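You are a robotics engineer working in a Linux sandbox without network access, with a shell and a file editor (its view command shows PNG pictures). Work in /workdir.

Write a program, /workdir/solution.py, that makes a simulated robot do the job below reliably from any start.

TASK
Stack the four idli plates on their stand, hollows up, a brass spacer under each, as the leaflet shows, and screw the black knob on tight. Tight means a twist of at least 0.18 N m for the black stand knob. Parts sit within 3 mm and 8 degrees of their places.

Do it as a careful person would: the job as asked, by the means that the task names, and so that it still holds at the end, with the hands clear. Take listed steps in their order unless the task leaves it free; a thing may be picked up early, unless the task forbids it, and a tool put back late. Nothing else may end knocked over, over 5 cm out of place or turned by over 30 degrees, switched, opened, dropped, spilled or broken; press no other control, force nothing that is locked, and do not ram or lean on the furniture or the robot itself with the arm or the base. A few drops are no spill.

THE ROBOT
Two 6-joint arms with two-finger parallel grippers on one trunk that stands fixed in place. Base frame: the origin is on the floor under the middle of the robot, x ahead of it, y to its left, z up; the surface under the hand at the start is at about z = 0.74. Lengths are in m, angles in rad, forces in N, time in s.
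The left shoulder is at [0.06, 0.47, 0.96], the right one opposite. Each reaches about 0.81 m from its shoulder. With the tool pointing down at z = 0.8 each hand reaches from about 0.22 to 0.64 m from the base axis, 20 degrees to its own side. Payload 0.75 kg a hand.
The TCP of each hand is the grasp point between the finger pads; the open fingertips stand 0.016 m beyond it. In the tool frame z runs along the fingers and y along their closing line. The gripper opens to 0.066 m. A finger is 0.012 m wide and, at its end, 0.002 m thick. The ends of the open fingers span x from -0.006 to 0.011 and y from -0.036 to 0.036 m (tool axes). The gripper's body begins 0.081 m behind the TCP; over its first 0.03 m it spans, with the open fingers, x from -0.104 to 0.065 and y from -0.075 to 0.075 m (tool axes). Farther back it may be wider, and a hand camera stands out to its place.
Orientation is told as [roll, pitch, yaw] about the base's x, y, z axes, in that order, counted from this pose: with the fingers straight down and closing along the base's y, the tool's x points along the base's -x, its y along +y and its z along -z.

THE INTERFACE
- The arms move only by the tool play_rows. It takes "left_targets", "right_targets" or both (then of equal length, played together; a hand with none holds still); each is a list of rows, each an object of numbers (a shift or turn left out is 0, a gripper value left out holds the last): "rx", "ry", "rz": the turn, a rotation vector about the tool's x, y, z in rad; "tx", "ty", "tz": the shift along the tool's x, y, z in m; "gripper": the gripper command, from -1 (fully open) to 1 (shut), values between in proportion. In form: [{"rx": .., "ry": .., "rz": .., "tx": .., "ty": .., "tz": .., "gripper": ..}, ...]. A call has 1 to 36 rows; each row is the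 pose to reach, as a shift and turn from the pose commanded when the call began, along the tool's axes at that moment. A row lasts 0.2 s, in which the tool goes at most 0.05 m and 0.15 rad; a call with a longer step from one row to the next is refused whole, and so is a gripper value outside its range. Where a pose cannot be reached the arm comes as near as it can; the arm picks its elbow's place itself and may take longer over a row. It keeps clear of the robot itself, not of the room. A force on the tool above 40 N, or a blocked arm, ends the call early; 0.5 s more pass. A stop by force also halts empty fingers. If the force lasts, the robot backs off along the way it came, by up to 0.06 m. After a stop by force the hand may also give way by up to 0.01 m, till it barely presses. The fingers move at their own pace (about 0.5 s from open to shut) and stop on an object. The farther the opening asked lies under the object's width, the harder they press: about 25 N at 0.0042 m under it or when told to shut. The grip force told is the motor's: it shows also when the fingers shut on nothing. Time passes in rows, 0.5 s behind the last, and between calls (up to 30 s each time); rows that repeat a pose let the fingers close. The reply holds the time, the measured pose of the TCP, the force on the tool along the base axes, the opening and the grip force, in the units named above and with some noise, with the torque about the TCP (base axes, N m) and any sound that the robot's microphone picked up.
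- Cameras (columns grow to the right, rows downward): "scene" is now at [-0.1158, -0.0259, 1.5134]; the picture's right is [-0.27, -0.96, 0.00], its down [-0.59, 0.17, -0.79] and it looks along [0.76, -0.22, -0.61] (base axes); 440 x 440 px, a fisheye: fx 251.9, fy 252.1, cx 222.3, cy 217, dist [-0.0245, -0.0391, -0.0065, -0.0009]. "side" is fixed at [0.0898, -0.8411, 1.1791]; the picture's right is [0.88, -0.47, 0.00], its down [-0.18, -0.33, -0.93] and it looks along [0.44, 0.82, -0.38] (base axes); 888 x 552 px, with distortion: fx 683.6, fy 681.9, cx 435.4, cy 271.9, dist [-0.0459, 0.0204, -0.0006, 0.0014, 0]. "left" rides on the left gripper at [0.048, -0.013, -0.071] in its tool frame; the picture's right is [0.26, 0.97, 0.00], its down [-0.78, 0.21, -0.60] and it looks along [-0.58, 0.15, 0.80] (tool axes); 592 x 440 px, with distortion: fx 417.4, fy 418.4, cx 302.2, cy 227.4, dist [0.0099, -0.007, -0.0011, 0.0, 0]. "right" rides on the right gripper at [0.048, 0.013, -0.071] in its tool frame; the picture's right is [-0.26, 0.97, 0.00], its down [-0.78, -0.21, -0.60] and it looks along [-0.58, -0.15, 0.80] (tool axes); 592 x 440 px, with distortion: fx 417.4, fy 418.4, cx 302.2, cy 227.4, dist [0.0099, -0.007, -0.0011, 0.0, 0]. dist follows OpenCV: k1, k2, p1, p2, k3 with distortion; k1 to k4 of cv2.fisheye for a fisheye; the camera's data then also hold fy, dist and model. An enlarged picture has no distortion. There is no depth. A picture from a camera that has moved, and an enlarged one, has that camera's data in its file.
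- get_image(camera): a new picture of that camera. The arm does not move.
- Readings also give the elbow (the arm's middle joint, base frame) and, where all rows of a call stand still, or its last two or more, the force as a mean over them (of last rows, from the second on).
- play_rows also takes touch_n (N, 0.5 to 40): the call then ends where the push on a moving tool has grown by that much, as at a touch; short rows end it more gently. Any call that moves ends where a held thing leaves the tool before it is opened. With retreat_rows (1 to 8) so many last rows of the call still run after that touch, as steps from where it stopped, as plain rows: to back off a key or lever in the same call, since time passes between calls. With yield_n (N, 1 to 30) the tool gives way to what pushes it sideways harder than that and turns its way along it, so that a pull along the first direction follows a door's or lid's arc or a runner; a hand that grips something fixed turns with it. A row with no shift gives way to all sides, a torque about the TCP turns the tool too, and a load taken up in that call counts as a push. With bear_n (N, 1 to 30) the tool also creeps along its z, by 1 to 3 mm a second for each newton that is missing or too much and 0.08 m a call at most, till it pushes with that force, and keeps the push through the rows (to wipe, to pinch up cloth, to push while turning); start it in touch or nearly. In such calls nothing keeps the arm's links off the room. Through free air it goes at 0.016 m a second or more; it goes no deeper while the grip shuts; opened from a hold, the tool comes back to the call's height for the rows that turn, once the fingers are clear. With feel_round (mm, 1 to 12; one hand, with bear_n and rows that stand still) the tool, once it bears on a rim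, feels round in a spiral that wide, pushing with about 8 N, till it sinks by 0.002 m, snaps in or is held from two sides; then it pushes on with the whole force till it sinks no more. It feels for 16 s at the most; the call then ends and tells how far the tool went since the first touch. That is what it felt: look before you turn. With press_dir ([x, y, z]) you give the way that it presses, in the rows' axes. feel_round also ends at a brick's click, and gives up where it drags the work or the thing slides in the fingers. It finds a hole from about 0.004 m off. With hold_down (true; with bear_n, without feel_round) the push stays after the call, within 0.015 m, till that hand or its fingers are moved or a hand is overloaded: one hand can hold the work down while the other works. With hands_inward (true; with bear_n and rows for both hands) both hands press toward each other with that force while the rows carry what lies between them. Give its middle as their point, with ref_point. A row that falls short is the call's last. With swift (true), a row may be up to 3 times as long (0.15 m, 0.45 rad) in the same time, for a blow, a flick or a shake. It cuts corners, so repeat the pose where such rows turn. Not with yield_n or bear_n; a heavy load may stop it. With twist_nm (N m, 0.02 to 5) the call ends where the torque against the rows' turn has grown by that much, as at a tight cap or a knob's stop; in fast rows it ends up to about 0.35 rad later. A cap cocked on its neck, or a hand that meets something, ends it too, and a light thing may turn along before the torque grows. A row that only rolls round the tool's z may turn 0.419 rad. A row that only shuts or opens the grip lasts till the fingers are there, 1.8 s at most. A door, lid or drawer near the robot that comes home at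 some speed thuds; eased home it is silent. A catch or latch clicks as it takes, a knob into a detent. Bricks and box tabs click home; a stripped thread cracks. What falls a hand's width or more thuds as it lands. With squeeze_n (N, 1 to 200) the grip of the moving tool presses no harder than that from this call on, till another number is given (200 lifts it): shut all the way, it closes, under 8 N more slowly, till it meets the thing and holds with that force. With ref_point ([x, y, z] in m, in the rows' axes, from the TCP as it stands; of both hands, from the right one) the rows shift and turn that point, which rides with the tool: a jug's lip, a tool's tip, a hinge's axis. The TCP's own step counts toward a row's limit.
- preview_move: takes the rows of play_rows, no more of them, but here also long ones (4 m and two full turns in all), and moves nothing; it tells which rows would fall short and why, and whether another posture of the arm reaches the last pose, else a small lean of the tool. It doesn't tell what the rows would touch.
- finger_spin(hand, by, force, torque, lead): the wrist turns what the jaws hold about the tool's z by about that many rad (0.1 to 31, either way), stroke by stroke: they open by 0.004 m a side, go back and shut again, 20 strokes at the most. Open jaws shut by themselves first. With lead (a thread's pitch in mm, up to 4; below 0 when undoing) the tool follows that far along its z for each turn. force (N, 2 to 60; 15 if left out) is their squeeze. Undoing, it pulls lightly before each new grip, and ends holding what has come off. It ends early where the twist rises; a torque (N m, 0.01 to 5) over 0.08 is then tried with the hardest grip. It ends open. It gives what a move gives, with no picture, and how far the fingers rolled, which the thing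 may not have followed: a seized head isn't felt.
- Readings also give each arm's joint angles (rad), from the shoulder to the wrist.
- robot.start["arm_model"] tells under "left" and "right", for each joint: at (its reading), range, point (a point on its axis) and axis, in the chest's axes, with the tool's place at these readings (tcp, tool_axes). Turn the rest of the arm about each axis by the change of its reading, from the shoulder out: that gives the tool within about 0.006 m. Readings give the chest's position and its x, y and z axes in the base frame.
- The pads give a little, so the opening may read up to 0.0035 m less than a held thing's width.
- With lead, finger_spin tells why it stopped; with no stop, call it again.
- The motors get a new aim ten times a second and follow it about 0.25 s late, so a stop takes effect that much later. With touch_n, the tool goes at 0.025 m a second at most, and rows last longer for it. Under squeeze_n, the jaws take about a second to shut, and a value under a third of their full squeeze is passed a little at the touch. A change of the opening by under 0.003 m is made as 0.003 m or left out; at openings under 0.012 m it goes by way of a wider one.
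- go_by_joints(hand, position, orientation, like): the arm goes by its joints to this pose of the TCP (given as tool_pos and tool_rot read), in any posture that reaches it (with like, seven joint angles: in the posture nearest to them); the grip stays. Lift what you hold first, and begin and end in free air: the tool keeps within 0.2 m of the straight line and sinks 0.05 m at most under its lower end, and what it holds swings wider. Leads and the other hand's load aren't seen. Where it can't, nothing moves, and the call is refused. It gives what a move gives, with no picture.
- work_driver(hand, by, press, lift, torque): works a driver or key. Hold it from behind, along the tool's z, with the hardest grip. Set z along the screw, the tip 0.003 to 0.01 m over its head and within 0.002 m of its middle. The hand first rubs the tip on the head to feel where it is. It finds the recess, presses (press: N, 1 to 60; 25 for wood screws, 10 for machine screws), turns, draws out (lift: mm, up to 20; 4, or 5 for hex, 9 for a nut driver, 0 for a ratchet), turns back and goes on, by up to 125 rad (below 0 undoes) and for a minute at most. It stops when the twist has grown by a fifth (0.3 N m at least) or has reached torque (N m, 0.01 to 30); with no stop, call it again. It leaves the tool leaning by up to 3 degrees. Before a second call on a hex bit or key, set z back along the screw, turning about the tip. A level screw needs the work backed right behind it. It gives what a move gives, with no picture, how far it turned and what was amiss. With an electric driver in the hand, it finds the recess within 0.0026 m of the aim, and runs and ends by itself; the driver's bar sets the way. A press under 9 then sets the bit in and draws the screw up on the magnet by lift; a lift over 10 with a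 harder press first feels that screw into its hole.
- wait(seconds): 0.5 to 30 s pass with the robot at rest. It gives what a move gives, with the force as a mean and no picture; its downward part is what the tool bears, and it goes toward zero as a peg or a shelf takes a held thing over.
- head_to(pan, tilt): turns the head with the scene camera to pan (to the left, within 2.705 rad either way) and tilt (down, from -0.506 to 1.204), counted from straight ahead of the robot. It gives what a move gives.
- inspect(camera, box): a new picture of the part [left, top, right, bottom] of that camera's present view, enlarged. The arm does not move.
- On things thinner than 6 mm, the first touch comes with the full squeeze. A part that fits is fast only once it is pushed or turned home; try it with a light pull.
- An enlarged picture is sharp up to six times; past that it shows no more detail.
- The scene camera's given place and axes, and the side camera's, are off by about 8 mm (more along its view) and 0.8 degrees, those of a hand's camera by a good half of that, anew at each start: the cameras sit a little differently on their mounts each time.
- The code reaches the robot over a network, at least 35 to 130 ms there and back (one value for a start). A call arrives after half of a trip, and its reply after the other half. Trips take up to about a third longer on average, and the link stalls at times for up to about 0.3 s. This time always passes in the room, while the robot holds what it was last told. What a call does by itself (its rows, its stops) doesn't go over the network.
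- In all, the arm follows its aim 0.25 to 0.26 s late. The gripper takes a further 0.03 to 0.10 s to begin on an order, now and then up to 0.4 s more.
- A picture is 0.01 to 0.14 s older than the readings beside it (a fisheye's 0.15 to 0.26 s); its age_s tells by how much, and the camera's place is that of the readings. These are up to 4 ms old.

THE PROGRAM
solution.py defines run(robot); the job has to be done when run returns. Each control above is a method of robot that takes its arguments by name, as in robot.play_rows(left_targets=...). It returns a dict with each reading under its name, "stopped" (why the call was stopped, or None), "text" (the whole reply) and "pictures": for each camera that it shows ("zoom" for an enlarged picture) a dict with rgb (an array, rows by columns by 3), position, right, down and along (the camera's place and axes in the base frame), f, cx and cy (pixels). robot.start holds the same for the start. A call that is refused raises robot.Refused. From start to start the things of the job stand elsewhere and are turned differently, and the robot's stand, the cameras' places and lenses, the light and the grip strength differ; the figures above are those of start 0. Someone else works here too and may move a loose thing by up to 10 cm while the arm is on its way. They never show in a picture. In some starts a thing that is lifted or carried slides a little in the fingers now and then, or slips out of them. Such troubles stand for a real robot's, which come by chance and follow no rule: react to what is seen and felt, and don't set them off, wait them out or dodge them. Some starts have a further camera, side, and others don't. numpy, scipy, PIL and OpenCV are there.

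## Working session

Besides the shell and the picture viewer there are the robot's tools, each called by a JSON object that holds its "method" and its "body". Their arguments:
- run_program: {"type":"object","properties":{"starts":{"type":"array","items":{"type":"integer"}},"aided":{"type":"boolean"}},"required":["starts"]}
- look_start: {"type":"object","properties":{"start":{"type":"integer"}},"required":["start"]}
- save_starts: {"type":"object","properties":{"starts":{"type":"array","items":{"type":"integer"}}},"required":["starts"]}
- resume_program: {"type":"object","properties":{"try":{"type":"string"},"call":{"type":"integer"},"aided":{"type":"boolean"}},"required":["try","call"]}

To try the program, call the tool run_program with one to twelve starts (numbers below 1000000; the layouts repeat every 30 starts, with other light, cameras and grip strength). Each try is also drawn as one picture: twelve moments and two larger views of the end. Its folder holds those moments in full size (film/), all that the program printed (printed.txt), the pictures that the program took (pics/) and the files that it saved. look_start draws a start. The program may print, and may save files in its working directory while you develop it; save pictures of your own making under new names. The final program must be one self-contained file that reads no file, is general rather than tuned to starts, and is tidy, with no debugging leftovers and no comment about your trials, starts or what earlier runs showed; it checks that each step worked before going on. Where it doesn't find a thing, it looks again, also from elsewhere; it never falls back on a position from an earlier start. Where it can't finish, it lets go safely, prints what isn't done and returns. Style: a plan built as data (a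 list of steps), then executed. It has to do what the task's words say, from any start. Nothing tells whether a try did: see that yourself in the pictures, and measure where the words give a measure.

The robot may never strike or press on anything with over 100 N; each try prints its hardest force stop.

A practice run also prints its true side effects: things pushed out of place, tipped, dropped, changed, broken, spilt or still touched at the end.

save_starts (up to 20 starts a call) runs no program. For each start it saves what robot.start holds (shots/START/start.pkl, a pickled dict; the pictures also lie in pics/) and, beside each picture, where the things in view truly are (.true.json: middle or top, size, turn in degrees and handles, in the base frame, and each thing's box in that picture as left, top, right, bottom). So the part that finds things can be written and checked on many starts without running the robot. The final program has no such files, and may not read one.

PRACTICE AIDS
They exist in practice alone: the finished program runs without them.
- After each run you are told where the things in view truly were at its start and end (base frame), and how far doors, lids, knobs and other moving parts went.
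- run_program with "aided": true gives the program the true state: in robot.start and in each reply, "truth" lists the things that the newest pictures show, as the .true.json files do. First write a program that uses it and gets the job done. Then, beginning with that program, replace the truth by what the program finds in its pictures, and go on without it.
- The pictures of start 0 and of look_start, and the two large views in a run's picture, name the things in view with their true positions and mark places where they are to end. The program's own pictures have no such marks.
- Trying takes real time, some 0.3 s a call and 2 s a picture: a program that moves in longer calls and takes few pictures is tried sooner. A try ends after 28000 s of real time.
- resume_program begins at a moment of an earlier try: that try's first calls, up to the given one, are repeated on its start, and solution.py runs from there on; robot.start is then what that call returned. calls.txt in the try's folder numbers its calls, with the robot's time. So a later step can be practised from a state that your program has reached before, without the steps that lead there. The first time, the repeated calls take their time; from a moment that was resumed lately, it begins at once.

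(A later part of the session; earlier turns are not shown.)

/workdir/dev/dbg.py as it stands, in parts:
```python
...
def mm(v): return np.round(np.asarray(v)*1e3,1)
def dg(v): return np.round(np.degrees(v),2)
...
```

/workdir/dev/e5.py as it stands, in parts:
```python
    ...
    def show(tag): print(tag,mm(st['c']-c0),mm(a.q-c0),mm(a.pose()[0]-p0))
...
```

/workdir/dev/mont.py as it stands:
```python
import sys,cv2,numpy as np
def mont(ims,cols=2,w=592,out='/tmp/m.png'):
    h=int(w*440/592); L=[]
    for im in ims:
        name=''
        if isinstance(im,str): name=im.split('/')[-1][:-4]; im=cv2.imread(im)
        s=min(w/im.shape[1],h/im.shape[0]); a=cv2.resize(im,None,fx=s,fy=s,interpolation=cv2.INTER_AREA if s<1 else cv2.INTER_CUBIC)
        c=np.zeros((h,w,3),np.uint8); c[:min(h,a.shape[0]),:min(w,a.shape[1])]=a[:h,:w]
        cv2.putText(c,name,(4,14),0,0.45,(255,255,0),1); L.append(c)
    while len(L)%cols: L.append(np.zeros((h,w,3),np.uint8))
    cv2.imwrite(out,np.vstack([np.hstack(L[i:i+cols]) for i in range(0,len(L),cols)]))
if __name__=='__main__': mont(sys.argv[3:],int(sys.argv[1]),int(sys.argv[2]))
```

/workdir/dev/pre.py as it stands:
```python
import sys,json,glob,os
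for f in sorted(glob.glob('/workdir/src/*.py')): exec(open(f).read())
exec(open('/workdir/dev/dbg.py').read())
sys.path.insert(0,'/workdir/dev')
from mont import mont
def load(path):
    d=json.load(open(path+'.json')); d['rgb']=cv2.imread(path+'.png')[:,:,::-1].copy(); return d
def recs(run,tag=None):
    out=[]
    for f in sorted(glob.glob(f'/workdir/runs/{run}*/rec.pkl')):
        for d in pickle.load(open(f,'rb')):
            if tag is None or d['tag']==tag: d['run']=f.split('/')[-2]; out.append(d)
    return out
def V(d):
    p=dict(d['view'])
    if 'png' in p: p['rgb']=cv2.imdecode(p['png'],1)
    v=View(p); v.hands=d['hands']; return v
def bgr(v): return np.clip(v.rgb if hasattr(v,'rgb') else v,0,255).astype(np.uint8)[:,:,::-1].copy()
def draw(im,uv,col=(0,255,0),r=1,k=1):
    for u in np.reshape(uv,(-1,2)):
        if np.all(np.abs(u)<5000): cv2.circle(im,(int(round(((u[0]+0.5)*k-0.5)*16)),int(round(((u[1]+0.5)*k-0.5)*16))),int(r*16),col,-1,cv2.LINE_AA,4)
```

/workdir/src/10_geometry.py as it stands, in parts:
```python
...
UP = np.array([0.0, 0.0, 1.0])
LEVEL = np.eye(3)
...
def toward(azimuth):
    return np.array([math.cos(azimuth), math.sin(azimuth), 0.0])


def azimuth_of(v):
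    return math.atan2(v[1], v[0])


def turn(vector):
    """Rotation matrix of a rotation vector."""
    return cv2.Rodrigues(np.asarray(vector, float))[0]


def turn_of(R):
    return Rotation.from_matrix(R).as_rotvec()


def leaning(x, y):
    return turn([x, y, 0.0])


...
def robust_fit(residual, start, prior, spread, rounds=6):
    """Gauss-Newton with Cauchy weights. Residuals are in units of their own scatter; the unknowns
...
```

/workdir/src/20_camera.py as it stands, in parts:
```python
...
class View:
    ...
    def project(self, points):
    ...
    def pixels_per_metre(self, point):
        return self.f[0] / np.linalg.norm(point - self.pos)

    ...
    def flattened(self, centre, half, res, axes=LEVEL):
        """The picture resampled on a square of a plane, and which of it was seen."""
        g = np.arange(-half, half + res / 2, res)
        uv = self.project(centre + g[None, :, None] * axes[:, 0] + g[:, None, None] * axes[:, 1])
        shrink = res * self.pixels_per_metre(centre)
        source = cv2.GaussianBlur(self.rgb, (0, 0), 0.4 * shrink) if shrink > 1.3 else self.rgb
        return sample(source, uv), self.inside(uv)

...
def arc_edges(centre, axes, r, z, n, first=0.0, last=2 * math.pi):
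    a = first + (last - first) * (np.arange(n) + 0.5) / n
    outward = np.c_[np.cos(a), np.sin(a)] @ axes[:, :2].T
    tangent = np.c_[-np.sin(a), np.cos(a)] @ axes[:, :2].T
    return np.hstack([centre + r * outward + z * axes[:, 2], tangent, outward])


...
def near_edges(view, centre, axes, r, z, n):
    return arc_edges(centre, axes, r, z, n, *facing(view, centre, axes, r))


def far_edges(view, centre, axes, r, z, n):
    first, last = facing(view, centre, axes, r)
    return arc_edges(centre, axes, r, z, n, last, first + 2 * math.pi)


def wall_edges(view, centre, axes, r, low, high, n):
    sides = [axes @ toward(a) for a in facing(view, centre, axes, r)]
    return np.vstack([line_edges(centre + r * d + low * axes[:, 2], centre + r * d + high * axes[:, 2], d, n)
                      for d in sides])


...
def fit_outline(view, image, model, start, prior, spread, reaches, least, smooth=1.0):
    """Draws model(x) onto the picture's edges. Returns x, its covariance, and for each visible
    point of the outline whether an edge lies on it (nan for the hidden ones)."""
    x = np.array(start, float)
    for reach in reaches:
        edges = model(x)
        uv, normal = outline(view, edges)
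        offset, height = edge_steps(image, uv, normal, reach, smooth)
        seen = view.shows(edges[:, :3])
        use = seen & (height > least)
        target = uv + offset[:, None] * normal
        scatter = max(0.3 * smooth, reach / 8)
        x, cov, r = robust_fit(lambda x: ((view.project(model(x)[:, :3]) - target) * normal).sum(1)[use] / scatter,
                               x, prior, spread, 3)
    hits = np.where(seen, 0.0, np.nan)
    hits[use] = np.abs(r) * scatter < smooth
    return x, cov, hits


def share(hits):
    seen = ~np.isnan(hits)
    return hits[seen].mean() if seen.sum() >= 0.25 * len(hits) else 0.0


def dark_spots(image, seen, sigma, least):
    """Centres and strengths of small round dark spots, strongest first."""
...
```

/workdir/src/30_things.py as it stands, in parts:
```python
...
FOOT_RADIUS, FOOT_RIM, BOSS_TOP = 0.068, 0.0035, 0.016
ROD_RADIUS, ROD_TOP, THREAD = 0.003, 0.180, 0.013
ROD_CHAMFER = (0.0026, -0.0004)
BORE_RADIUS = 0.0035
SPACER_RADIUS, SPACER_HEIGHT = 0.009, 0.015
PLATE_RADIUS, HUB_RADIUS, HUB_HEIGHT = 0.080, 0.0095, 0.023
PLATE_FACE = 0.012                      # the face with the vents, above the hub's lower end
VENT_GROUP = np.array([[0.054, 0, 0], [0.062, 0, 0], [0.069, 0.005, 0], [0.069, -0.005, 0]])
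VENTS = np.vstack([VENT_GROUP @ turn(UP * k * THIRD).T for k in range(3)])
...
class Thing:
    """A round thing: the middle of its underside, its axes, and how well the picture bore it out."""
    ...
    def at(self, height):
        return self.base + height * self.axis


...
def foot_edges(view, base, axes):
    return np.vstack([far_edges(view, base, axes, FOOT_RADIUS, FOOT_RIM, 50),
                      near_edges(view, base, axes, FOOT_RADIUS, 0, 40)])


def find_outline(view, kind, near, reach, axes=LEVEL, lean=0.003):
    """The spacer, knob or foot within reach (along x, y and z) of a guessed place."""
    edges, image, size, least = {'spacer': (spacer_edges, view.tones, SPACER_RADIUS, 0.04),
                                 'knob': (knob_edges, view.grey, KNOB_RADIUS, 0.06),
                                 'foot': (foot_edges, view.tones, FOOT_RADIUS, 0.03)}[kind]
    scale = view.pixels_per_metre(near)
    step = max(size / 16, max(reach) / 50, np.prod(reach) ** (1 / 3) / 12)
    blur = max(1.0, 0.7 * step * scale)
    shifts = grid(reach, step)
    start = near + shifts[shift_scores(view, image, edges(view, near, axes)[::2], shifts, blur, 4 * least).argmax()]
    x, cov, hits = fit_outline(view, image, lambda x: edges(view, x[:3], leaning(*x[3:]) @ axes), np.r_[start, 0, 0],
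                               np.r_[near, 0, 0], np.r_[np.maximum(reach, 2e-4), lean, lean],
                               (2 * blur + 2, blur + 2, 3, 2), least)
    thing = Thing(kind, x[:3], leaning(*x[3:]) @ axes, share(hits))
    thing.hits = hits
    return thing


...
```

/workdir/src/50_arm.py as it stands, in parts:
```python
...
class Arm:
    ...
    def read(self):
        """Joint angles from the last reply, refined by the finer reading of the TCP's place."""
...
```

```bash
cd /workdir; cat $(ls -d runs/* | tail -1)/log.txt | sed 's/array//g' | head -120
```

```text
32 learn left 0.2677 [ 0.    0.05 -0.06  3.46 -0.38  1.61]
32 learn right 0.3871 [ 0.    0.06 -0.21  0.98 -1.86 -2.4 ]
35 agree 4.161 [-4.2 -6.4 -8.6] [-0.29 -1.2  -0.26] [-1.64, -0.12]
52 [('plate', ([ 430.2, -371. ,  744. ])), ('plate', ([445.5, 330.5, 744. ])), ('plate', ([ 607.1, -305.4,  744. ])), ('plate', ([638.9, 315.8, 744. ])), ('spacer', ([405. , 194.1, 744. ])), ('spacer', ([464.7, 193.1, 744. ])), ('spacer', ([ 395.3, -232.5,  744. ])), ('spacer', ([ 441.8, -222.3,  744. ])), ('knob', ([ 583.1, -444. ,  744. ]))]
52 stand [468.8   5.2 740. ] [-87.6 -53.9   0. ] 0.6101 0.5298
61 rod width 0
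62 lifted [-1.7  1.1 25.1] [ 0.59  0.58 -0.13]
64 set down [ 0.8 -1.8  3.2]
74 rod [367.8 -77. ] [-5.2 -1.2] [(([5.2, 1.2]), 0.0), (([0.9, 4.3]), 0.09)]
76 look spacer [ 2.  1. -0.] 0.9891
76 grip 1.599 25 -40 [ 0.78  0.48  2.1  -0.92  0.45  1.7 ] [ 0.91  0.25  1.66 -0.02  0.83  0.04]
78 close [ 0.  -0.   0.2] 0.9891
87 settle [-1.1 -0.2 -0.6] [0.  0.2 0.8]
88 width 0.0168 [ 6.6 -0.1 19. ] [ 0.3 -0.1  0.9]
89 held [ 0.1  0.3 -0.2] [0.07 0.03 0.  ] 0.9577
91 held [ 0.  -0.  -0.1] [0.09 0.11 0.  ] 0.8873
93 held [ 0.1  0.  -0.1] [-0.07 -0.11 -0.  ] 0.7887
96 hover [-0.2  0.3  0.8]
96   press [-0.2  0.3 -3.2] [0.3, 0.4, 2.6]
97   press [-0.2 -0.  -0.4] [1.5, 1.7, 2.8]
98   press [-0.2  0.6  1.8] [0.1, 1.4, 2.0]
99   press [0.  0.7 5.5] [0.4, 0.4, 4.0]
100   lower [-0.1 -0.7  0.8] [1.8, 0.5, 2.9]
101   lower [1.  0.3 1.9] [0.5, 1.1, 2.1]
102   lower [-1.  -0.7 -1.6] [1.2, 1.2, 2.7]
103   lower [-0.4  0.4  1. ] [1.2, 1.3, 2.4]
109 top spacer [-3.6 -3.2 11.4] 0.07609
113 rod [ 375.4 -101.5] [2.6 0.5] [(([-2.6, -0.5]), 0.0), (([-1. , -3.2]), 0.04)]
115 look plate [0.1 0.2 0.8] 12
115 grip 1.599 25 -40 [ 0.44  0.39  2.22 -0.96  0.44  1.77] [ 0.86  0.19  1.71 -0.01  0.84  0.04]
122 settle [-0.7  0.6  0.3] [-0.3 -0.7  0.5]
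123 width 0.0194 [11.   0.1 29.6] [ 0.8 -0.3  0.4]
133 hover [ 0.3 -0.1  1.3]
133   press [ 0.3 -0.1 -2.7] [2.5, 2.1, 0.8]
134   press [ 1.1  0.2 -0.1] [0.9, 0.7, 2.4]
135   press [ 0.6 -0.7  3.1] [0.4, 0.4, 2.1]
136   press [0.9 0.4 6.6] [-0.1, 1.1, 2.8]
137   lower [-0.5  0.6  1. ] [0.5, 1.3, 1.3]
138   lower [-0.2  0.3  0.1] [0.4, 1.6, 2.5]
139   lower [ 0.6 -0.2 -1.4] [1.9, 0.1, 2.3]
140   lower [-0.7 -1.6  0.7] [0.8, 1.9, 0.9]
145 top plate [  2.    5.7 -25.3] [ 0.71 -8.85] -2.09 12
149 rod [378.3 -95.6] [0.9 0.2] [(([-0.9, -0.2]), 0.0), (([0. , 0.1]), 0.08)]
151 look spacer [1.7 0.9 0.1] 0.9674
151 grip 1.512 25 -30 [ 0.69  0.54  1.96 -0.76  0.41  1.34] [ 0.87  0.22  1.7  -0.02  0.82  0.04]
153 close [ 0.2 -0.1  0. ] 1
158 settle [0.7 1.4 0.6] [0.3 0.5 0.6]
159 width 0.0168 [ 6.1  0.2 19.2] [0.8 0.3 0.8]
160 held [-0.5  0.2 -0.5] [-0.01  0.19  0.  ] 0.9718
162 held [ 0.  0. -0.] [0.13 0.12 0.  ] 0.9014
164 held [ 0.1  0.1 -0.1] [ 0.05  0.03 -0.  ] 0.7746
174 hover [-0.4 -0.3 -0.1]
174   press [-0.4 -0.3 -4.1] [0.3, 1.1, -0.7]
175   press [-0.6 -0.1 -4.2] [-2.4, -1.1, 0.8]
176   press [-1.  -0.6 -3.1] [0.8, 1.3, 2.8]
177   press [-1.2  0.2 -0.5] [-0.2, -0.4, 3.5]
178   press [-0.5 -0.2  2.3] [1.0, 1.1, 3.0]
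179   press [-0.4 -0.3  4.6] [1.6, 1.0, 2.8]
180   press [-0.1 -0.8  7.5] [1.2, 1.2, 3.2]
181   lower [ 0.2 -1.   0.3] [0.5, 2.0, 2.8]
182   lower [-0.6  1.2 -0.2] [0.7, 0.5, 3.0]
183   lower [-1.1 -0.2 -0.6] [1.0, 1.5, 3.3]
184   lower [ 0.6 -1.1  0.2] [0.6, 1.1, 3.2]
189 top plate [ -0.8  -0.1 -25.2] [ 0.72 -8.87] -0.02 12
190 top spacer [  1.3   7.1 -13.2] 0.06522
194 rod [378.7 -95.4] [1.1 0.2] [(([-1.1, -0.2]), 0.0), (([-0.8, -2.8]), 0.04)]
196 look plate [-0.4 -0.2  0.5] 12
196 grip 1.657 25 -40 [ 0.4   0.81  1.35 -0.49  0.76  1.17] [ 0.83  0.21  1.67  0.1   0.87 -0.23]
201 settle [-0.4 -0.4  0.3] [-0.4 -0.4  0.3]
202 width 0.0192 [12.2 -0.7 29.1] [-0.6 -0.5  0.3]
218 hover [0.4 0.2 0.7]
218   press [ 0.4  0.2 -3.3] [-0.5, -1.4, -6.3]
219   press [-1.4 -0.3 -4.1] [4.4, 4.7, 0.1]
220   press [-1.1  0.  -3. ] [3.5, 3.6, 0.6]
221   press [-0.7 -0.3 -1.7] [1.8, 1.3, 0.9]
222   press [ 0.1 -0.7 -0.4] [-0.8, -1.8, 0.4]
223   press [ 1.  -0.3  2.7] [0.2, 1.5, 1.7]
224   press [ 0.3 -0.5  4.3] [0.1, -0.1, 2.1]
225   press [ 0.4 -0.3  7.6] [1.2, 0.7, 1.6]
226   lower [-0.4  1.4  1.1] [0.8, 0.5, 2.0]
227   lower [ 0.6 -1.6 -0.6] [0.8, 0.3, 1.6]
228   lower [0.2 0.1 1. ] [-0.4, 0.9, 2.2]
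229   lower [-0.8  0.4 -1.6] [0.4, 1.3, 1.9]
234 top plate [  2.1   2.3 -26.6] [ 9.29 14.3 ] 0.17 12
238 rod [377.4 -93.8] [-3.4 -0.7] [(([3.4, 0.7]), 0.0), (([-0.3, -1.4]), 0.08)]
241 top plate [  3.2  -0.9 -27.1] [ 9.05 14.28] 0.37 12
245 rod [ 384.6 -101.4] [ 4.  -6.7] [(([ 0. , -0.5]), 0.04), (([-3.2,  1.6]), 0.14)]
247 look spacer [ 1.5 -0.3 -0.6] 0.9674
247 grip 2.021 33 -40 [ 0.5   0.54  2.04  1.16  0.48 -2.02] [ 1.08  0.74  0.89 -0.05  0.94 -0.03]
249 close [-1.  -0.   0.2] 0.9674
255 settle [-1.2  1.5 -1.5] [-0.5  0.7  0.8]
256 width 0.0164 [ 8.8 -0.5 18. ] [-0.7  0.7  0.6]
257 held [-0.1  0.3 -0. ] [0.38 0.03 0.  ] 0.9333
259 held [ 0.  -0.1 -0. ] [0.05 0.04 0.  ] 0.8933
261 held [-0.   0.1  0. ] [-0.04 -0.12  0.  ] 0.92
263 hover [ 0.3  0.3 -0.7]
263   press [ 0.3  0.3 -4.7] [2.1, -3.2, 2.7]
264   press [ 0.3  0.5 -3.4] [1.7, -4.6, 3.8]
265   press [ 0.5  0.4 -0.6] [1.6, -3.3, 2.4]
266   press [-1.4 -1.   1.9] [1.0, -1.1, 3.8]
267   press [-0.  -0.3  4.8] [1.3, -2.2, 3.7]
268   press [-0.   0.3  7.1] [1.5, -1.9, 3.7]
269   lower [ 0.5 -0.6  2.1] [0.8, -2.2, 4.1]
270   lower [-0.1  0.4  0.7] [-1.2, -0.4, 2.5]
271   lower [-0.1  0.1 -1.4] [0.6, -1.8, 3.9]
272   lower [0.3 0.4 1.4] [0.0, -0.3, 3.6]
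277 top plate [  2.8  11.4 -38. ] [1.19 9.41] -1.54 12
278 top spacer [ 0.4  3.9 -2. ] 0.04348
282 rod [386.4 -91.4] [-1.  -1.5] [(([ 0. , -0.6]), 0.05), (([-1.8,  0.8]), 0.08)]
284 look plate [ 0.6 -0.2  0.2] 10
284 grip 2.463 41 -30 [ 0.15  0.46  2.29  1.84  0.5  -2.58] [ 1.    0.63  1.11  0.28  0.75 -0.55]
288 settle [-0.7 -0.1 -0.5] [-0.7 -0.1 -0.5]
289 width 0.0194 [17.6 -0.8 26. ] [-1.2  0.1 -0.2]
306 hover [-0.   0.2  1.2]
306   press [-0.   0.2 -2.8] [4.4, -4.8, -2.6]
307   press [-1.   0.6 -3.1] [3.4, -6.4, -0.4]
308   press [-0.1  0.8 -1.3] [5.9, -8.8, -0.3]
309   press [0.7 0.  0.2] [-0.4, -0.6, -1.9]
310   press [ 0.5  0.7 -0.3] [0.3, -1.7, 0.4]
311   press [-0.3 -0.6  2. ] [-0.8, -0.5, 0.8]
```

```bash
cd /workdir; sed -n 52,68p runs/010_start0/calls.txt; ls runs/010_start0/film; cat > /tmp/a.py <<'E'
exec(open('/workdir/dev/pre.py').read())
ims=[]
for d in recs('010','bring_stand'):
    v=V(d); n=np.array([0.4688,0.0052,0.74]); th=find_outline(v,'foot',n,[0.02,0.02,0]); print(d['side'],mm(th.base),th.quality,v.pos)
    im=bgr(v); uv=v.project(foot_edges(v,th.base,th.axes)[:,:3]); draw(im,uv[th.hits==1]); draw(im,uv[th.hits!=1],(0,0,255)); ims.append(im)
for d in recs('010','calibrate')[-2:]:
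    v=V(d); n=np.array([0.467,-0.02,0.74]); th=find_outline(v,'foot',n,[0.06,0.06,0.001]); print(d['side'],mm(th.base),th.quality,v.pos)
    im=bgr(v); uv=v.project(foot_edges(v,th.base,th.axes)[:,:3]); draw(im,uv[th.hits==1]); draw(im,uv[th.hits!=1],(0,0,255)); ims.append(im)
H=recs('010','see_held'); ims+=[bgr(V(H[i])) for i in (0,2,3,4,7,8)]
mont(ims,3,500)
E
python3 /tmp/a.py
```

```text
52 30.6 s inspect
53 33.5 s play_rows
54 33.6 s inspect
55 35.3 s play_rows
56 36.9 s play_rows
57 37.7 s play_rows
58 38.5 s play_rows
59 39.4 s play_rows
60 40.2 s play_rows
61 41.6 s play_rows
62 43.2 s play_rows
63 46.4 s play_rows
64 49.0 s play_rows
65 50.5 s play_rows
66 51.9 s play_rows
67 55.9 s play_rows
68 56.7 s play_rows
00_0s.png
01_15s.png
02_28s.png
03_46s.png
04_71s.png
05_93s.png
06_118s.png
07_154s.png
08_192s.png
09_229s.png
10_283s.png
11_344s.png
left [471.    1.6 738.7] 0.8111111111111111 [0.3023 0.2062 1.0142]
left [454.3  -7.  739. ] 0.9888888888888889 [0.2985 0.1901 1.0123]
right [467.8   6.1 739. ] 0.9888888888888889 [ 0.2846 -0.2139  1.0076]
```

View /tmp/m.png

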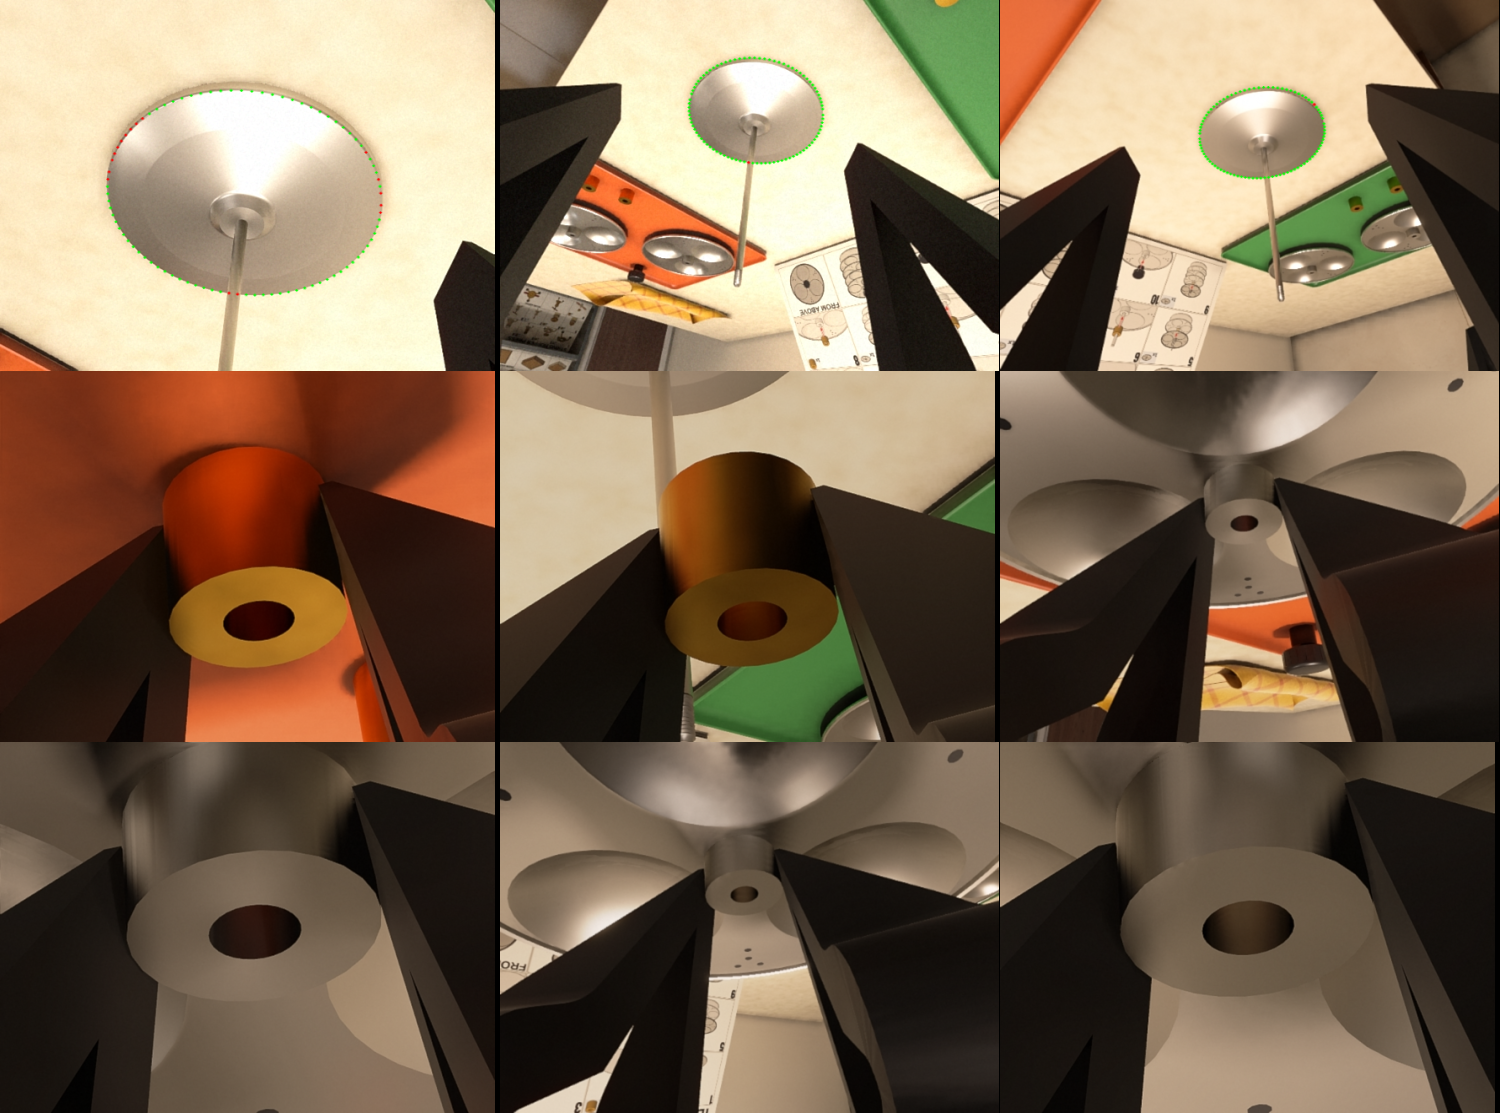

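```bash
cd /workdir; python3 -c "
import cv2
im=cv2.imread('runs/010_start0/film/03_46s.png'); print(im.shape)"; python3 dev/mont.py 2 800 runs/010_start0/film/03_46s.png runs/010_start0/film/05_93s.png; cat runs/004_start0/printed.txt | tail -12
```

```text
(400, 640, 3)
ax2 +1 t24.9 right p [ 0.3889 -0.2317  0.8701] err mm [-0.1  2.3 -3.9] rot deg [ 0.3   0.07 -0.06] F [5.0, 3.8, -1.7] T [0.09, -0.15, 0.03] w 0.066 0.0 None
ax2 +1 t25.7 right p [ 0.3878 -0.2324  0.8703] err mm [-1.2  1.6 -4.7] rot deg [ 0.14  0.3  -0.06] F [3.2, 3.9, -1.9] T [0.07, -0.12, 0.02] w 0.066 0.1 None
ax2 +1 t26.5 right p [ 0.3874 -0.2328  0.8702] err mm [-1.6  1.2 -5.8] rot deg [ 0.01  0.49 -0.06] F [3.2, 2.4, -4.0] T [0.07, -0.18, -0.01] w 0.066 0.1 None
ax2 -1 t27.4 right p [ 0.3874 -0.2328  0.8704] err mm [-1.6  1.2 -4.6] rot deg [ 0.01  0.49 -0.06] F [5.7, 3.9, -0.6] T [-0.07, 0.12, 0.0] w 0.066 0.0 None
ax2 -1 t28.2 right p [ 0.3878 -0.2325  0.8704] err mm [-1.2  1.5 -3.6] rot deg [ 0.07  0.4  -0.06] F [5.0, 4.2, -1.9] T [-0.11, 0.16, -0.02] w 0.066 0.0 None
ax2 -1 t29.0 right p [ 0.388  -0.2323  0.8706] err mm [-1.   1.7 -2.4] rot deg [ 0.17  0.26 -0.06] F [4.4, 3.1, -0.5] T [-0.17, 0.18, 0.02] w 0.066 0.0 None
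ax2 -1 t29.8 right p [ 0.3885 -0.2323  0.8705] err mm [-0.5  1.7 -1.5] rot deg [0.3  0.07 0.  ] F [4.1, 3.5, -0.4] T [-0.14, 0.11, -0.03] w 0.066 0.1 None
ax2 -1 t30.6 right p [ 0.3888 -0.2322  0.8705] err mm [-0.2  1.8 -0.5] rot deg [0.33 0.02 0.  ] F [3.9, 2.7, 0.9] T [-0.13, 0.16, 0.01] w 0.066 0.1 None
ax2 -1 t31.4 right p [ 0.3892 -0.2314  0.8706] err mm [0.2 2.6 0.6] rot deg [ 0.4  -0.07  0.  ] F [2.0, 1.6, 0.5] T [-0.12, 0.14, 0.01] w 0.066 0.0 None
34.361802101135254
 t33.4 right p [ 0.3889 -0.2318  0.8706] err mm [-0.1  2.2  0.6] rot deg [0.33 0.02 0.  ] F [-1.9, -0.9, 0.9] T [0.17, -0.14, -0.03] w 0.018 0.1 None
 t36.1 right p [ 0.3508 -0.298   0.8972] err mm [ 0.8  2.  -2.8] rot deg [0.32 0.35 0.46] F [6.3, 4.3, -1.5] T [0.03, -0.04, 0.02] w 0.018 0.0 None
```

View /tmp/m.png

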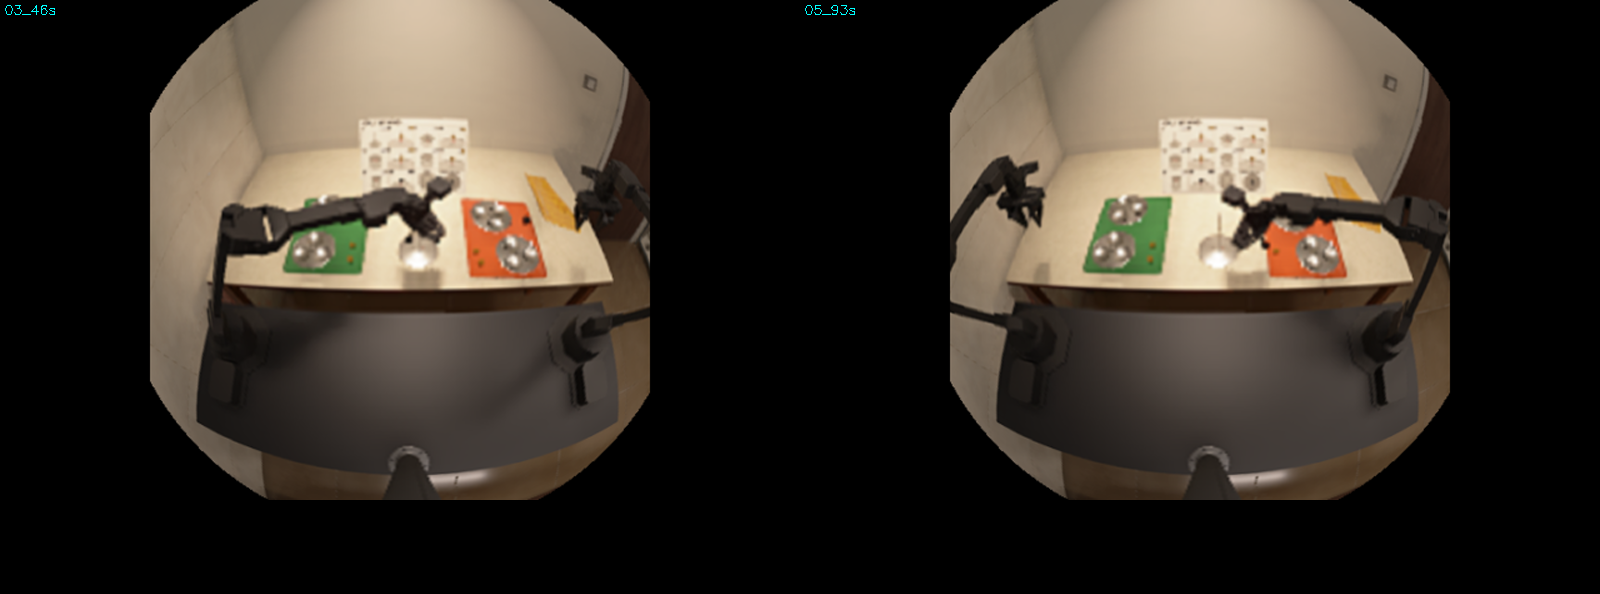

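```bash
cd /workdir; cat > /tmp/a.py <<'E'
exec(open('/workdir/dev/pre.py').read())
ims=[]
D=recs('010','study_stand')
for d in D[:4]:
    v=V(d); n=np.array([0.44,-0.02,0.74]); th=find_outline(v,'foot',n,[0.05,0.05,0]); print(d['call'],d['side'],mm(th.base),th.quality); ims.append(bgr(v))
mont(ims,4,400)
E
python3 /tmp/a.py; cat runs/005_start0/printed.txt | tail -12 | cut -c1-170
```

```text
70 right [457.8 -27.  739.5] 0.8433734939759037
72 right [457.  -26.7 740. ] 0.0
74 right [454.  -27.1 740. ] 0.0
108 right [455.9 -28.6 739.9] 0.9508196721311475
 t6.5 right p [ 0.3127 -0.4037  0.8232] err mm [3.4 4.7 8.1] rot deg [0.23 0.81 0.8 ] F [1.1, 0.0, 2.1] T [0.08, 0.1, 0.17] w 0.066 0.1 None
 t8.9 right p [ 0.3862 -0.4263  0.848 ] err mm [-1.   3.6  1.7] rot deg [ 0.29  1.29 -0.32] F [-5.4, -1.1, 0.4] T [0.12, -0.14, -0.06] w 0.066 0.1 None
 t12.0 right p [ 0.3617 -0.3445  0.8479] err mm [0.9 2.9 1.6] rot deg [-0.1   1.46  0.49] F [2.4, 0.5, -0.4] T [-0.06, 0.16, 0.05] w 0.066 0.2 None
 t15.4 right p [ 0.5122 -0.4437  0.7943] err mm [2.  5.8 2. ] rot deg [0.26 0.96 0.54] F [1.1, 0.9, 2.4] T [-0.01, 0.16, 0.08] w 0.066 0.0 None
 t20.0 right p [ 0.4266 -0.1959  0.9093] err mm [ 0.4 -0.5 -1. ] rot deg [-0.67  1.5   0.14] F [-6.1, -3.0, -0.5] T [-0.05, -0.14, -0.09] w 0.066 0.1 None
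 t22.8 left p [0.33   0.1529 0.9163] err mm [ 0.1 -3.   6. ] rot deg [-0.31 -0.46 -0.32] F [0.4, -0.3, 3.6] T [0.13, 0.07, -0.06] w 0.066 0.0 None
 t26.8 left p [0.4586 0.0072 0.8919] err mm [-0.7  2.2 -1.2] rot deg [ 0.57  0.49 -0.04] F [-4.8, 7.4, 0.8] T [0.16, 0.17, 0.01] w 0.066 0.1 None
 t29.1 left p [0.4574 0.0039 0.8927] err mm [-1.9 -1.1 -0.4] rot deg [ 0.62 -0.28 -0.84] F [-1.9, 2.0, 2.2] T [0.37, -0.03, 0.13] w 0.0062 24.9 None
 t30.5 left p [0.4606 0.0083 0.8961] err mm [ -0.4   5.3 -18.9] rot deg [ 1.98  0.86 -0.45] F [-2.7, 2.5, -6.9] T [-0.12, -0.34, -0.06] w 0.0056 24.4 None
 t32.8 left p [ 0.4025 -0.0347  0.8962] err mm [  1.5   2.3 -18.8] rot deg [ 1.94  0.29 -0.53] F [6.5, -9.4, -5.5] T [-0.14, -0.21, -0.06] w 0.0056 24.6 None
 t34.4 left p [ 0.4026 -0.0377  0.8953] err mm [ 1.6 -0.7  2.3] rot deg [ 0.6  -0.7  -0.76] F [1.0, -1.4, 2.0] T [0.4, 0.07, 0.1] w 0.0056 25.2 None
 t36.3 left p [ 0.4015 -0.0375  0.8938] err mm [ 0.5 -0.5  0.8] rot deg [ 0.19 -0.12  0.03] F [-2.2, 3.6, 0.0] T [-0.18, -0.17, -0.05] w 0.066 0.0 None
```

View /tmp/m.png

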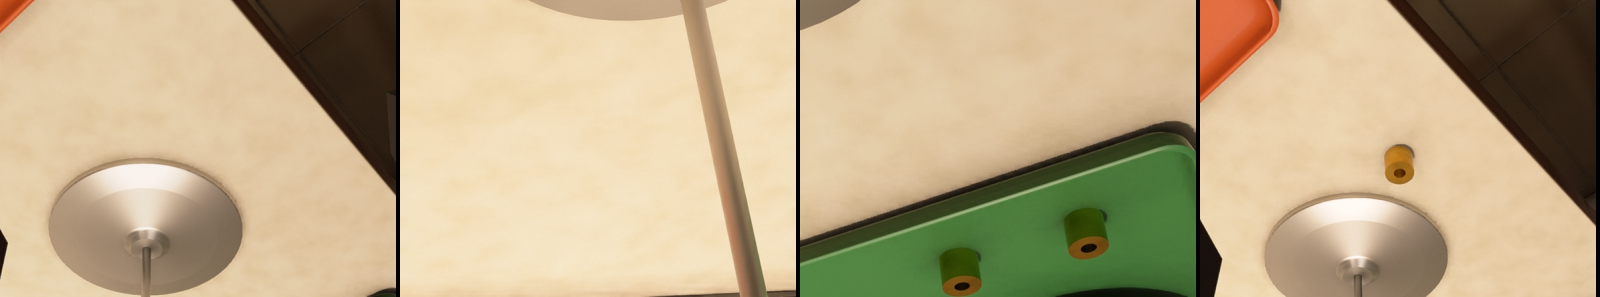

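```bash
cd /workdir; python3 - <<'E'
s=open('src/30_things.py').read()
s=s.replace('''    return np.vstack([far_edges(view, base, axes, FOOT_RADIUS, FOOT_RIM, 50),
                      near_edges(view, base, axes, FOOT_RADIUS, 0, 40)])''','''    return np.vstack([arc_edges(base, axes, FOOT_RADIUS, FOOT_RIM, 80),
                      near_edges(view, base, axes, FOOT_RADIUS, 0, 30),
                      wall_edges(view, base, axes, ROD_RADIUS, BOSS_TOP + 0.004, 0.05, 8)])


def hub_edges(view, base, axes):
    return np.vstack([arc_edges(base, axes, HUB_RADIUS, HUB_HEIGHT, 48), arc_edges(base, axes, BORE_RADIUS, HUB_HEIGHT, 24)])''')
s=s.replace("""                                 'knob': (knob""","""                                 'plate': (hub_edges, view.tones, HUB_RADIUS, 0.02),
                                 'knob': (knob""")
s=s.replace('"""The spacer, knob or foot within','"""The spacer, knob, foot or plate\'s hub within')
open('src/30_things.py','w').write(s)
s=open('src/20_camera.py').read()
s=s.replace("x, prior, spread, 3)\n    hits","x, prior, np.array(spread) / 3, 3)\n    hits")
open('src/20_camera.py','w').write(s)
E
cat > /tmp/a.py <<'E'
exec(open('/workdir/dev/pre.py').read())
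H=[d for d in recs('010','see_held') if d['loc']['held']['kind']=='plate' and d['zoom']]
for d in H[::3]:
    v=V(d); base,axes=d['loc']['base'],d['loc']['axes']; top=base+HUB_HEIGHT*axes[:,2]
    def model(x):
        A=leaning(*x[3:5])@axes
        return np.vstack([arc_edges(x[:3],A,x[5],0,48),arc_edges(x[:3],A,x[6],0,24)])
    x0=np.r_[top,0,0,0.01,0.0035]
    x,cov,h=fit_outline(v,v.tones,model,x0,x0,[0.003,0.003,0.0001,0.1,0.1,0.003,0.003],(16,10,5,3,2),0.02)
    print(mm(x[:3]-top),dg(x[3:5]),np.round(x[5:]*1e3,2),share(h))
# foot dims
D=recs('00[78]','stand')[1::2]+recs('010','bring_stand')
for d in D[::2]:
    v=V(d); n=d.get('near',np.array([0.4688,0.0052,0.74])); th=find_outline(v,'foot',n,[0.03,0.03,0.002])
    def model(x): return np.vstack([far_edges(v,x[:3],LEVEL,x[3],x[4],50),near_edges(v,x[:3],LEVEL,x[5],x[6],40),near_edges(v,x[:3],LEVEL,FOOT_RADIUS,0,30),wall_edges(v,x[:3],LEVEL,ROD_RADIUS,0.02,0.05,8)])
    x0=np.r_[th.base,FOOT_RADIUS,FOOT_RIM,FOOT_RADIUS,FOOT_RIM]
    x,cov,h=fit_outline(v,v.tones,model,x0,x0,[0.003,0.003,0.003,0.0001,0.003,0.0001,0.003],(4,3,2),0.02)
    print(mm(th.base-n),round(th.quality,2),mm(x[:3]-th.base),mm(x[3:]),round(share(h),2))
E
python3 /tmp/a.py
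```

```text
[-0.5  0.8 -0. ] [-0.01 -0.36] [9.87 3.57] 0.9672131147540983
[-0.1  0.4 -0. ] [ 0.09 -0.21] [9.88 3.58] 1.0
[-1.4  1.4 -0. ] [-0.04  0.15] [9.82 3.51] 0.9305555555555556
[-6.3 -9.1 -0.4] 0.79 [ 0.7 -1.  -1.8] [68.   4.8 68.   5.9] 0.93
[7.6 3.1 1.9] 0.77 [-0.2  0.3 -2. ] [68.   5.8 68.   5.7] 0.89
[9.8 7.8 0.5] 0.71 [-0.4  0.4 -1.4] [68.   5.2 68.   5.8] 0.92
[-6.1 -5.4 -1.5] 0.76 [-0.  -0.3 -0.4] [68.   4.  68.   5.8] 0.88
[8.6 3.8 0.2] 0.75 [ 1.  -1.  -1.9] [68.   4.8 68.   5.9] 0.94
[-12.7  -6.7   0. ] 0.81 [ 0.4 -0.6 -1.1] [68.   4.4 68.   5.9] 0.93
[12.8 13.1 -0.1] 0.72 [ 1.2 -1.1 -2.1] [68.   4.9 68.   5.8] 0.83
[ 1.3 -2.6 -1.4] 0.78 [-0.6  0.8  3.2] [68.   1.1 68.   1.6] 0.82
```

```bash
cd /workdir; cat > /tmp/a.py <<'E'
exec(open('/workdir/dev/pre.py').read())
for kind,R0,H0 in (('plate',0.010,HUB_HEIGHT),('spacer',0.009,SPACER_HEIGHT)):
  H=[d for d in recs('010','see_held') if d['loc']['held']['kind']==kind and d['zoom']]
  for d in H[::3]:
    v=V(d); base,axes=d['loc']['base'],d['loc']['axes']; top=base+H0*axes[:,2]
    def model(x):
        A=leaning(*x[3:5])@axes
        return np.vstack([arc_edges(x[:3],A,R0,0,48),arc_edges(x[:3],A,x[5],0,24)])
    x0=np.r_[top,0,0,0.0035]
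    x,cov,h=fit_outline(v,v.tones,model,x0,x0,[0.01,0.01,0.01,0.1,0.1,0.003],(16,10,5,3,2),0.02)
    print(kind,mm(x[:3]-top),mm(d['loc']['R'].T@(x[:3]-d['loc']['p'])),dg(x[3:5]),np.round(x[5:]*1e3,2),share(h))
D=recs('010','bring_stand')+recs('010','study_stand')[3:4]+recs('008_start3','stand')[1:2]; ims=[]
for d,n in zip(D,([0.4678,0.0045,0.74],[0.4559,-0.0286,0.74],D[2]['near']+[0.009,0.0088,0])):
    v=V(d); n=np.array(n); im=bgr(v); a=azimuth_of(v.pos-n)
    for da in (0,1.3):
        c=v.project(n+0.068*toward(a+da)).astype(int); k=8; crop=cv2.resize(im[c[1]-18:c[1]+18,c[0]-24:c[0]+24],None,fx=k,fy=k,interpolation=cv2.INTER_CUBIC)
        for z,col in ((0,(0,255,0)),(0.0035,(0,0,255))):
            draw(crop,v.project(arc_edges(n,LEVEL,0.068,z,200)[:,:3])-(c-[24,18]),col,2,k)
        ims.append(crop)
mont(ims,6,300)
E
python3 /tmp/a.py
```

```text
plate [ 0.3  0.2 -0.7] [1.4 0.3 9.5] [-0.02 -0.36] [3.62] 0.9666666666666667
plate [ 0.6 -0.  -0.6] [2.2 0.3 9.1] [ 0.09 -0.21] [3.62] 1.0
plate [-0.2  0.2 -0.6] [ 3.  -0.   8.9] [-0.04  0.15] [3.58] 0.9295774647887324
spacer [ 0.1  0.3 -0.2] [0.4 0.3 5.5] [0.09 0.15] [3.58] 1.0
spacer [-0.6  0.2 -0.4] [0.6 0.3 5.7] [0.03 0.32] [3.58] 1.0
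spacer [-0.1  0.2 -0. ] [ 0.8 -0.1  5.3] [ 0.43 -0.02] [3.59] 1.0
```

View /tmp/m.png

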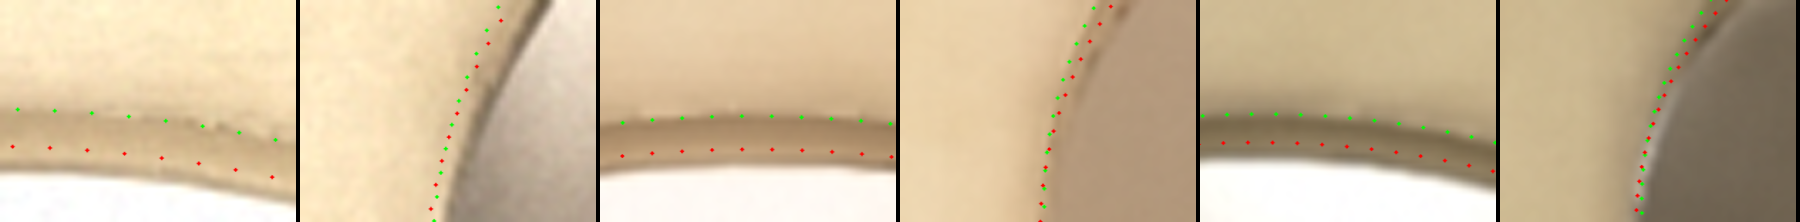

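```bash
cd /workdir; python3 - <<'E'
s=open('src/30_things.py').read()
s=s.replace("BORE_RADIUS = 0.0035","BORE_RADIUS = 0.0036").replace("0.080, 0.0095, 0.023","0.080, 0.010, 0.023").replace("PLATE_FACE = 0.012  ","PLATE_FACE = 0.0123 ")
s=s.replace('''    return np.vstack([arc_edges(base, axes, FOOT_RADIUS, FOOT_RIM, 80),
                      near_edges(view, base, axes, FOOT_RADIUS, 0, 30),''','''    return np.vstack([far_edges(view, base, axes, FOOT_RADIUS - 0.0003, FOOT_RIM, 50),
                      near_edges(view, base, axes, FOOT_RADIUS - 0.0013, FOOT_RIM + 0.0005, 40),''')
s+='''def find_held_plate(view, hub):
    """The plate whose hub has been found, with the turn and lean that the visible vents show."""
    res, half = 0.0004, PLATE_RADIUS
    xy, _ = dark_spots(*view.flattened(hub.at(PLATE_FACE), half, res, hub.axes), 0.0012 / res, 0.015)
    uv = view.project(hub.at(PLATE_FACE) + (xy * res - half) @ hub.axes[:, :2].T)
    top, arms = hub.at(HUB_HEIGHT), (VENTS + (PLATE_FACE - HUB_HEIGHT) * UP) @ hub.axes.T
    gate = 0.0008 * view.pixels_per_metre(top)

    def misses(x):
        return view.project(top + arms @ turn(x).T)[:, None] - uv

    if len(uv) == 0:
        return None
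    turns = [hub.axes @ [a, b, c] for a in (-0.015, 0, 0.015) for b in (-0.015, 0, 0.015) for c in np.arange(-0.3, 0.3, 0.008)]
    x = max(turns, key=lambda x: np.maximum(1.5 * gate - np.linalg.norm(misses(x), axis=2).min(1), 0).sum())
    for _ in range(2):
        D = np.linalg.norm(misses(x), axis=2)
        holes = np.nonzero(D.min(1) < 1.5 * gate)[0]
        x, _, r = robust_fit(lambda x: misses(x)[holes, D.argmin(1)[holes]].ravel() / 0.4, x, hub.axis * (x @ hub.axis),
                             [0.008, 0.008, 0.008], 3)
    axes = turn(x) @ hub.axes
    plate = Thing('plate', top - HUB_HEIGHT * axes[:, 2], axes, len(holes))
    plate.scatter = np.abs(r).max() * 0.4 if len(r) else 9
    return plate if len(holes) >= 3 else None


'''
open('src/30_things.py','w').write(s)
E
cat > /tmp/a.py <<'E'
exec(open('/workdir/dev/pre.py').read())
D=recs('00[78]','stand')[1::2]+recs('010','bring_stand'); X=[]
for d in D:
    v=V(d); n=d.get('near',np.array([0.4688,0.0052,0.74]))-[0,0,0.0003]; th=find_outline(v,'foot',n,[0.03,0.03,0.002])
    def model(x): return np.vstack([far_edges(v,x[:3],LEVEL,x[3],FOOT_RIM,50),near_edges(v,x[:3],LEVEL,x[4],FOOT_RIM+0.0005,40),near_edges(v,x[:3],LEVEL,FOOT_RADIUS,0,30),wall_edges(v,x[:3],LEVEL,ROD_RADIUS,0.02,0.05,8)])
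    x0=np.r_[th.base,FOOT_RADIUS-0.0003,FOOT_RADIUS-0.0013]
    x,cov,h=fit_outline(v,v.tones,model,x0,x0,[0.003,0.003,0.003,0.003,0.003],(3,2),0.02)
    X.append(np.r_[mm(th.base-n)[2],th.quality,mm(x[2]-n[2]),mm(x[3:]),share(h)])
print(np.round(X,2))
H=[d for d in recs('010','see_held') if d['loc']['held']['kind']=='plate']
for w,d in zip(H[::2],H[1::2]):
    v=V(d); base,axes=d['loc']['base'],d['loc']['axes']; t=time.time()
    hub=find_outline(v,'plate',base,[0.004]*3,axes,0.1); pl=find_held_plate(V(w),hub); R,p=d['loc']['R'],d['loc']['p']
    print(mm(R.T@(hub.base-p)),dg(R.T@turn_of(hub.axes@axes.T)),round(hub.quality,2),None if pl is None else (mm(R.T@(pl.base-p)),dg(R.T@turn_of(pl.axes@axes.T)),pl.quality,round(pl.scatter,2)),round(time.time()-t,2))
E
python3 /tmp/a.py
```

```text
[[ 5.5   0.75  8.1  66.4  68.1   0.64]
 [ 4.8   0.82  7.3  66.1  68.2   0.75]
 [ 4.3   0.88  6.3  67.2  66.9   0.88]
 [ 0.3   0.88  1.2  67.4  66.7   0.9 ]
 [ 2.6   0.93  3.4  67.6  66.7   0.9 ]
 [ 5.1   0.8   7.9  66.   68.3   0.72]
 [-0.4   0.87 -0.1  67.7  66.6   0.9 ]
 [ 1.6   0.88  2.9  67.3  66.8   0.88]
 [ 1.1   0.94  1.8  67.6  66.6   0.96]
 [ 2.7   0.88  4.   67.3  66.8   0.89]
 [ 0.9   0.92  1.4  67.7  66.6   0.92]
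 [ 4.    0.82  7.3  65.7  68.2   0.76]
 [ 5.5   0.75  5.3  68.1  67.6   0.65]
 [ 1.7   0.85  2.9  67.4  66.8   0.88]
 [ 1.3   0.96  2.4  67.6  66.6   0.9 ]]
[11.1  0.4 30.3] [-0.14 -0.29  0.06] 0.97 (array([11.1,  0.3, 30.2]), array([ 0.14, -0.11,  0.09]), 5, 0.16) 0.08
[11.1  0.4 30.2] [-0.17 -0.37  0.08] 0.95 (array([11.1,  0.3, 30.2]), array([ 0.15, -0.18,  0.09]), 5, 0.24) 0.08
[11.1  0.4 30.2] [-0.14 -0.3   0.07] 0.98 (array([11.1,  0.3, 30.2]), array([ 0.14, -0.19,  0.11]), 5, 0.42) 0.08
[12.   0.3 29.8] [-0.16 -0.12  0.08] 1.0 (array([12. ,  0.3, 29.8]), array([-0.25, -0.13,  0.27]), 4, 0.15) 0.07
[11.9  0.4 29.8] [-0.34 -0.34  0.16] 0.98 (array([11.9,  0.4, 29.8]), array([-0.41, -0.33,  0.29]), 4, 0.14) 0.07
[12.   0.4 29.8] [-0.34 -0.26  0.17] 1.0 (array([12. ,  0.4, 29.8]), array([-0.45, -0.26,  0.24]), 4, 0.09) 0.07
[18.2 -0.1 26.2] [ 0.11  0.06 -0.09] 0.93 (array([18.3, -0.2, 26.2]), array([ 0.39,  0.3 , -0.26]), 3, 3.94) 0.07
[18.2 -0.1 26.2] [ 0.05 -0.01 -0.04] 0.94 (array([18.2, -0.2, 26.2]), array([ 0.22,  0.14, -0.24]), 4, 4.11) 0.07
[18.1 -0.1 26.3] [ 0.07  0.   -0.06] 1.0 None 0.07
```

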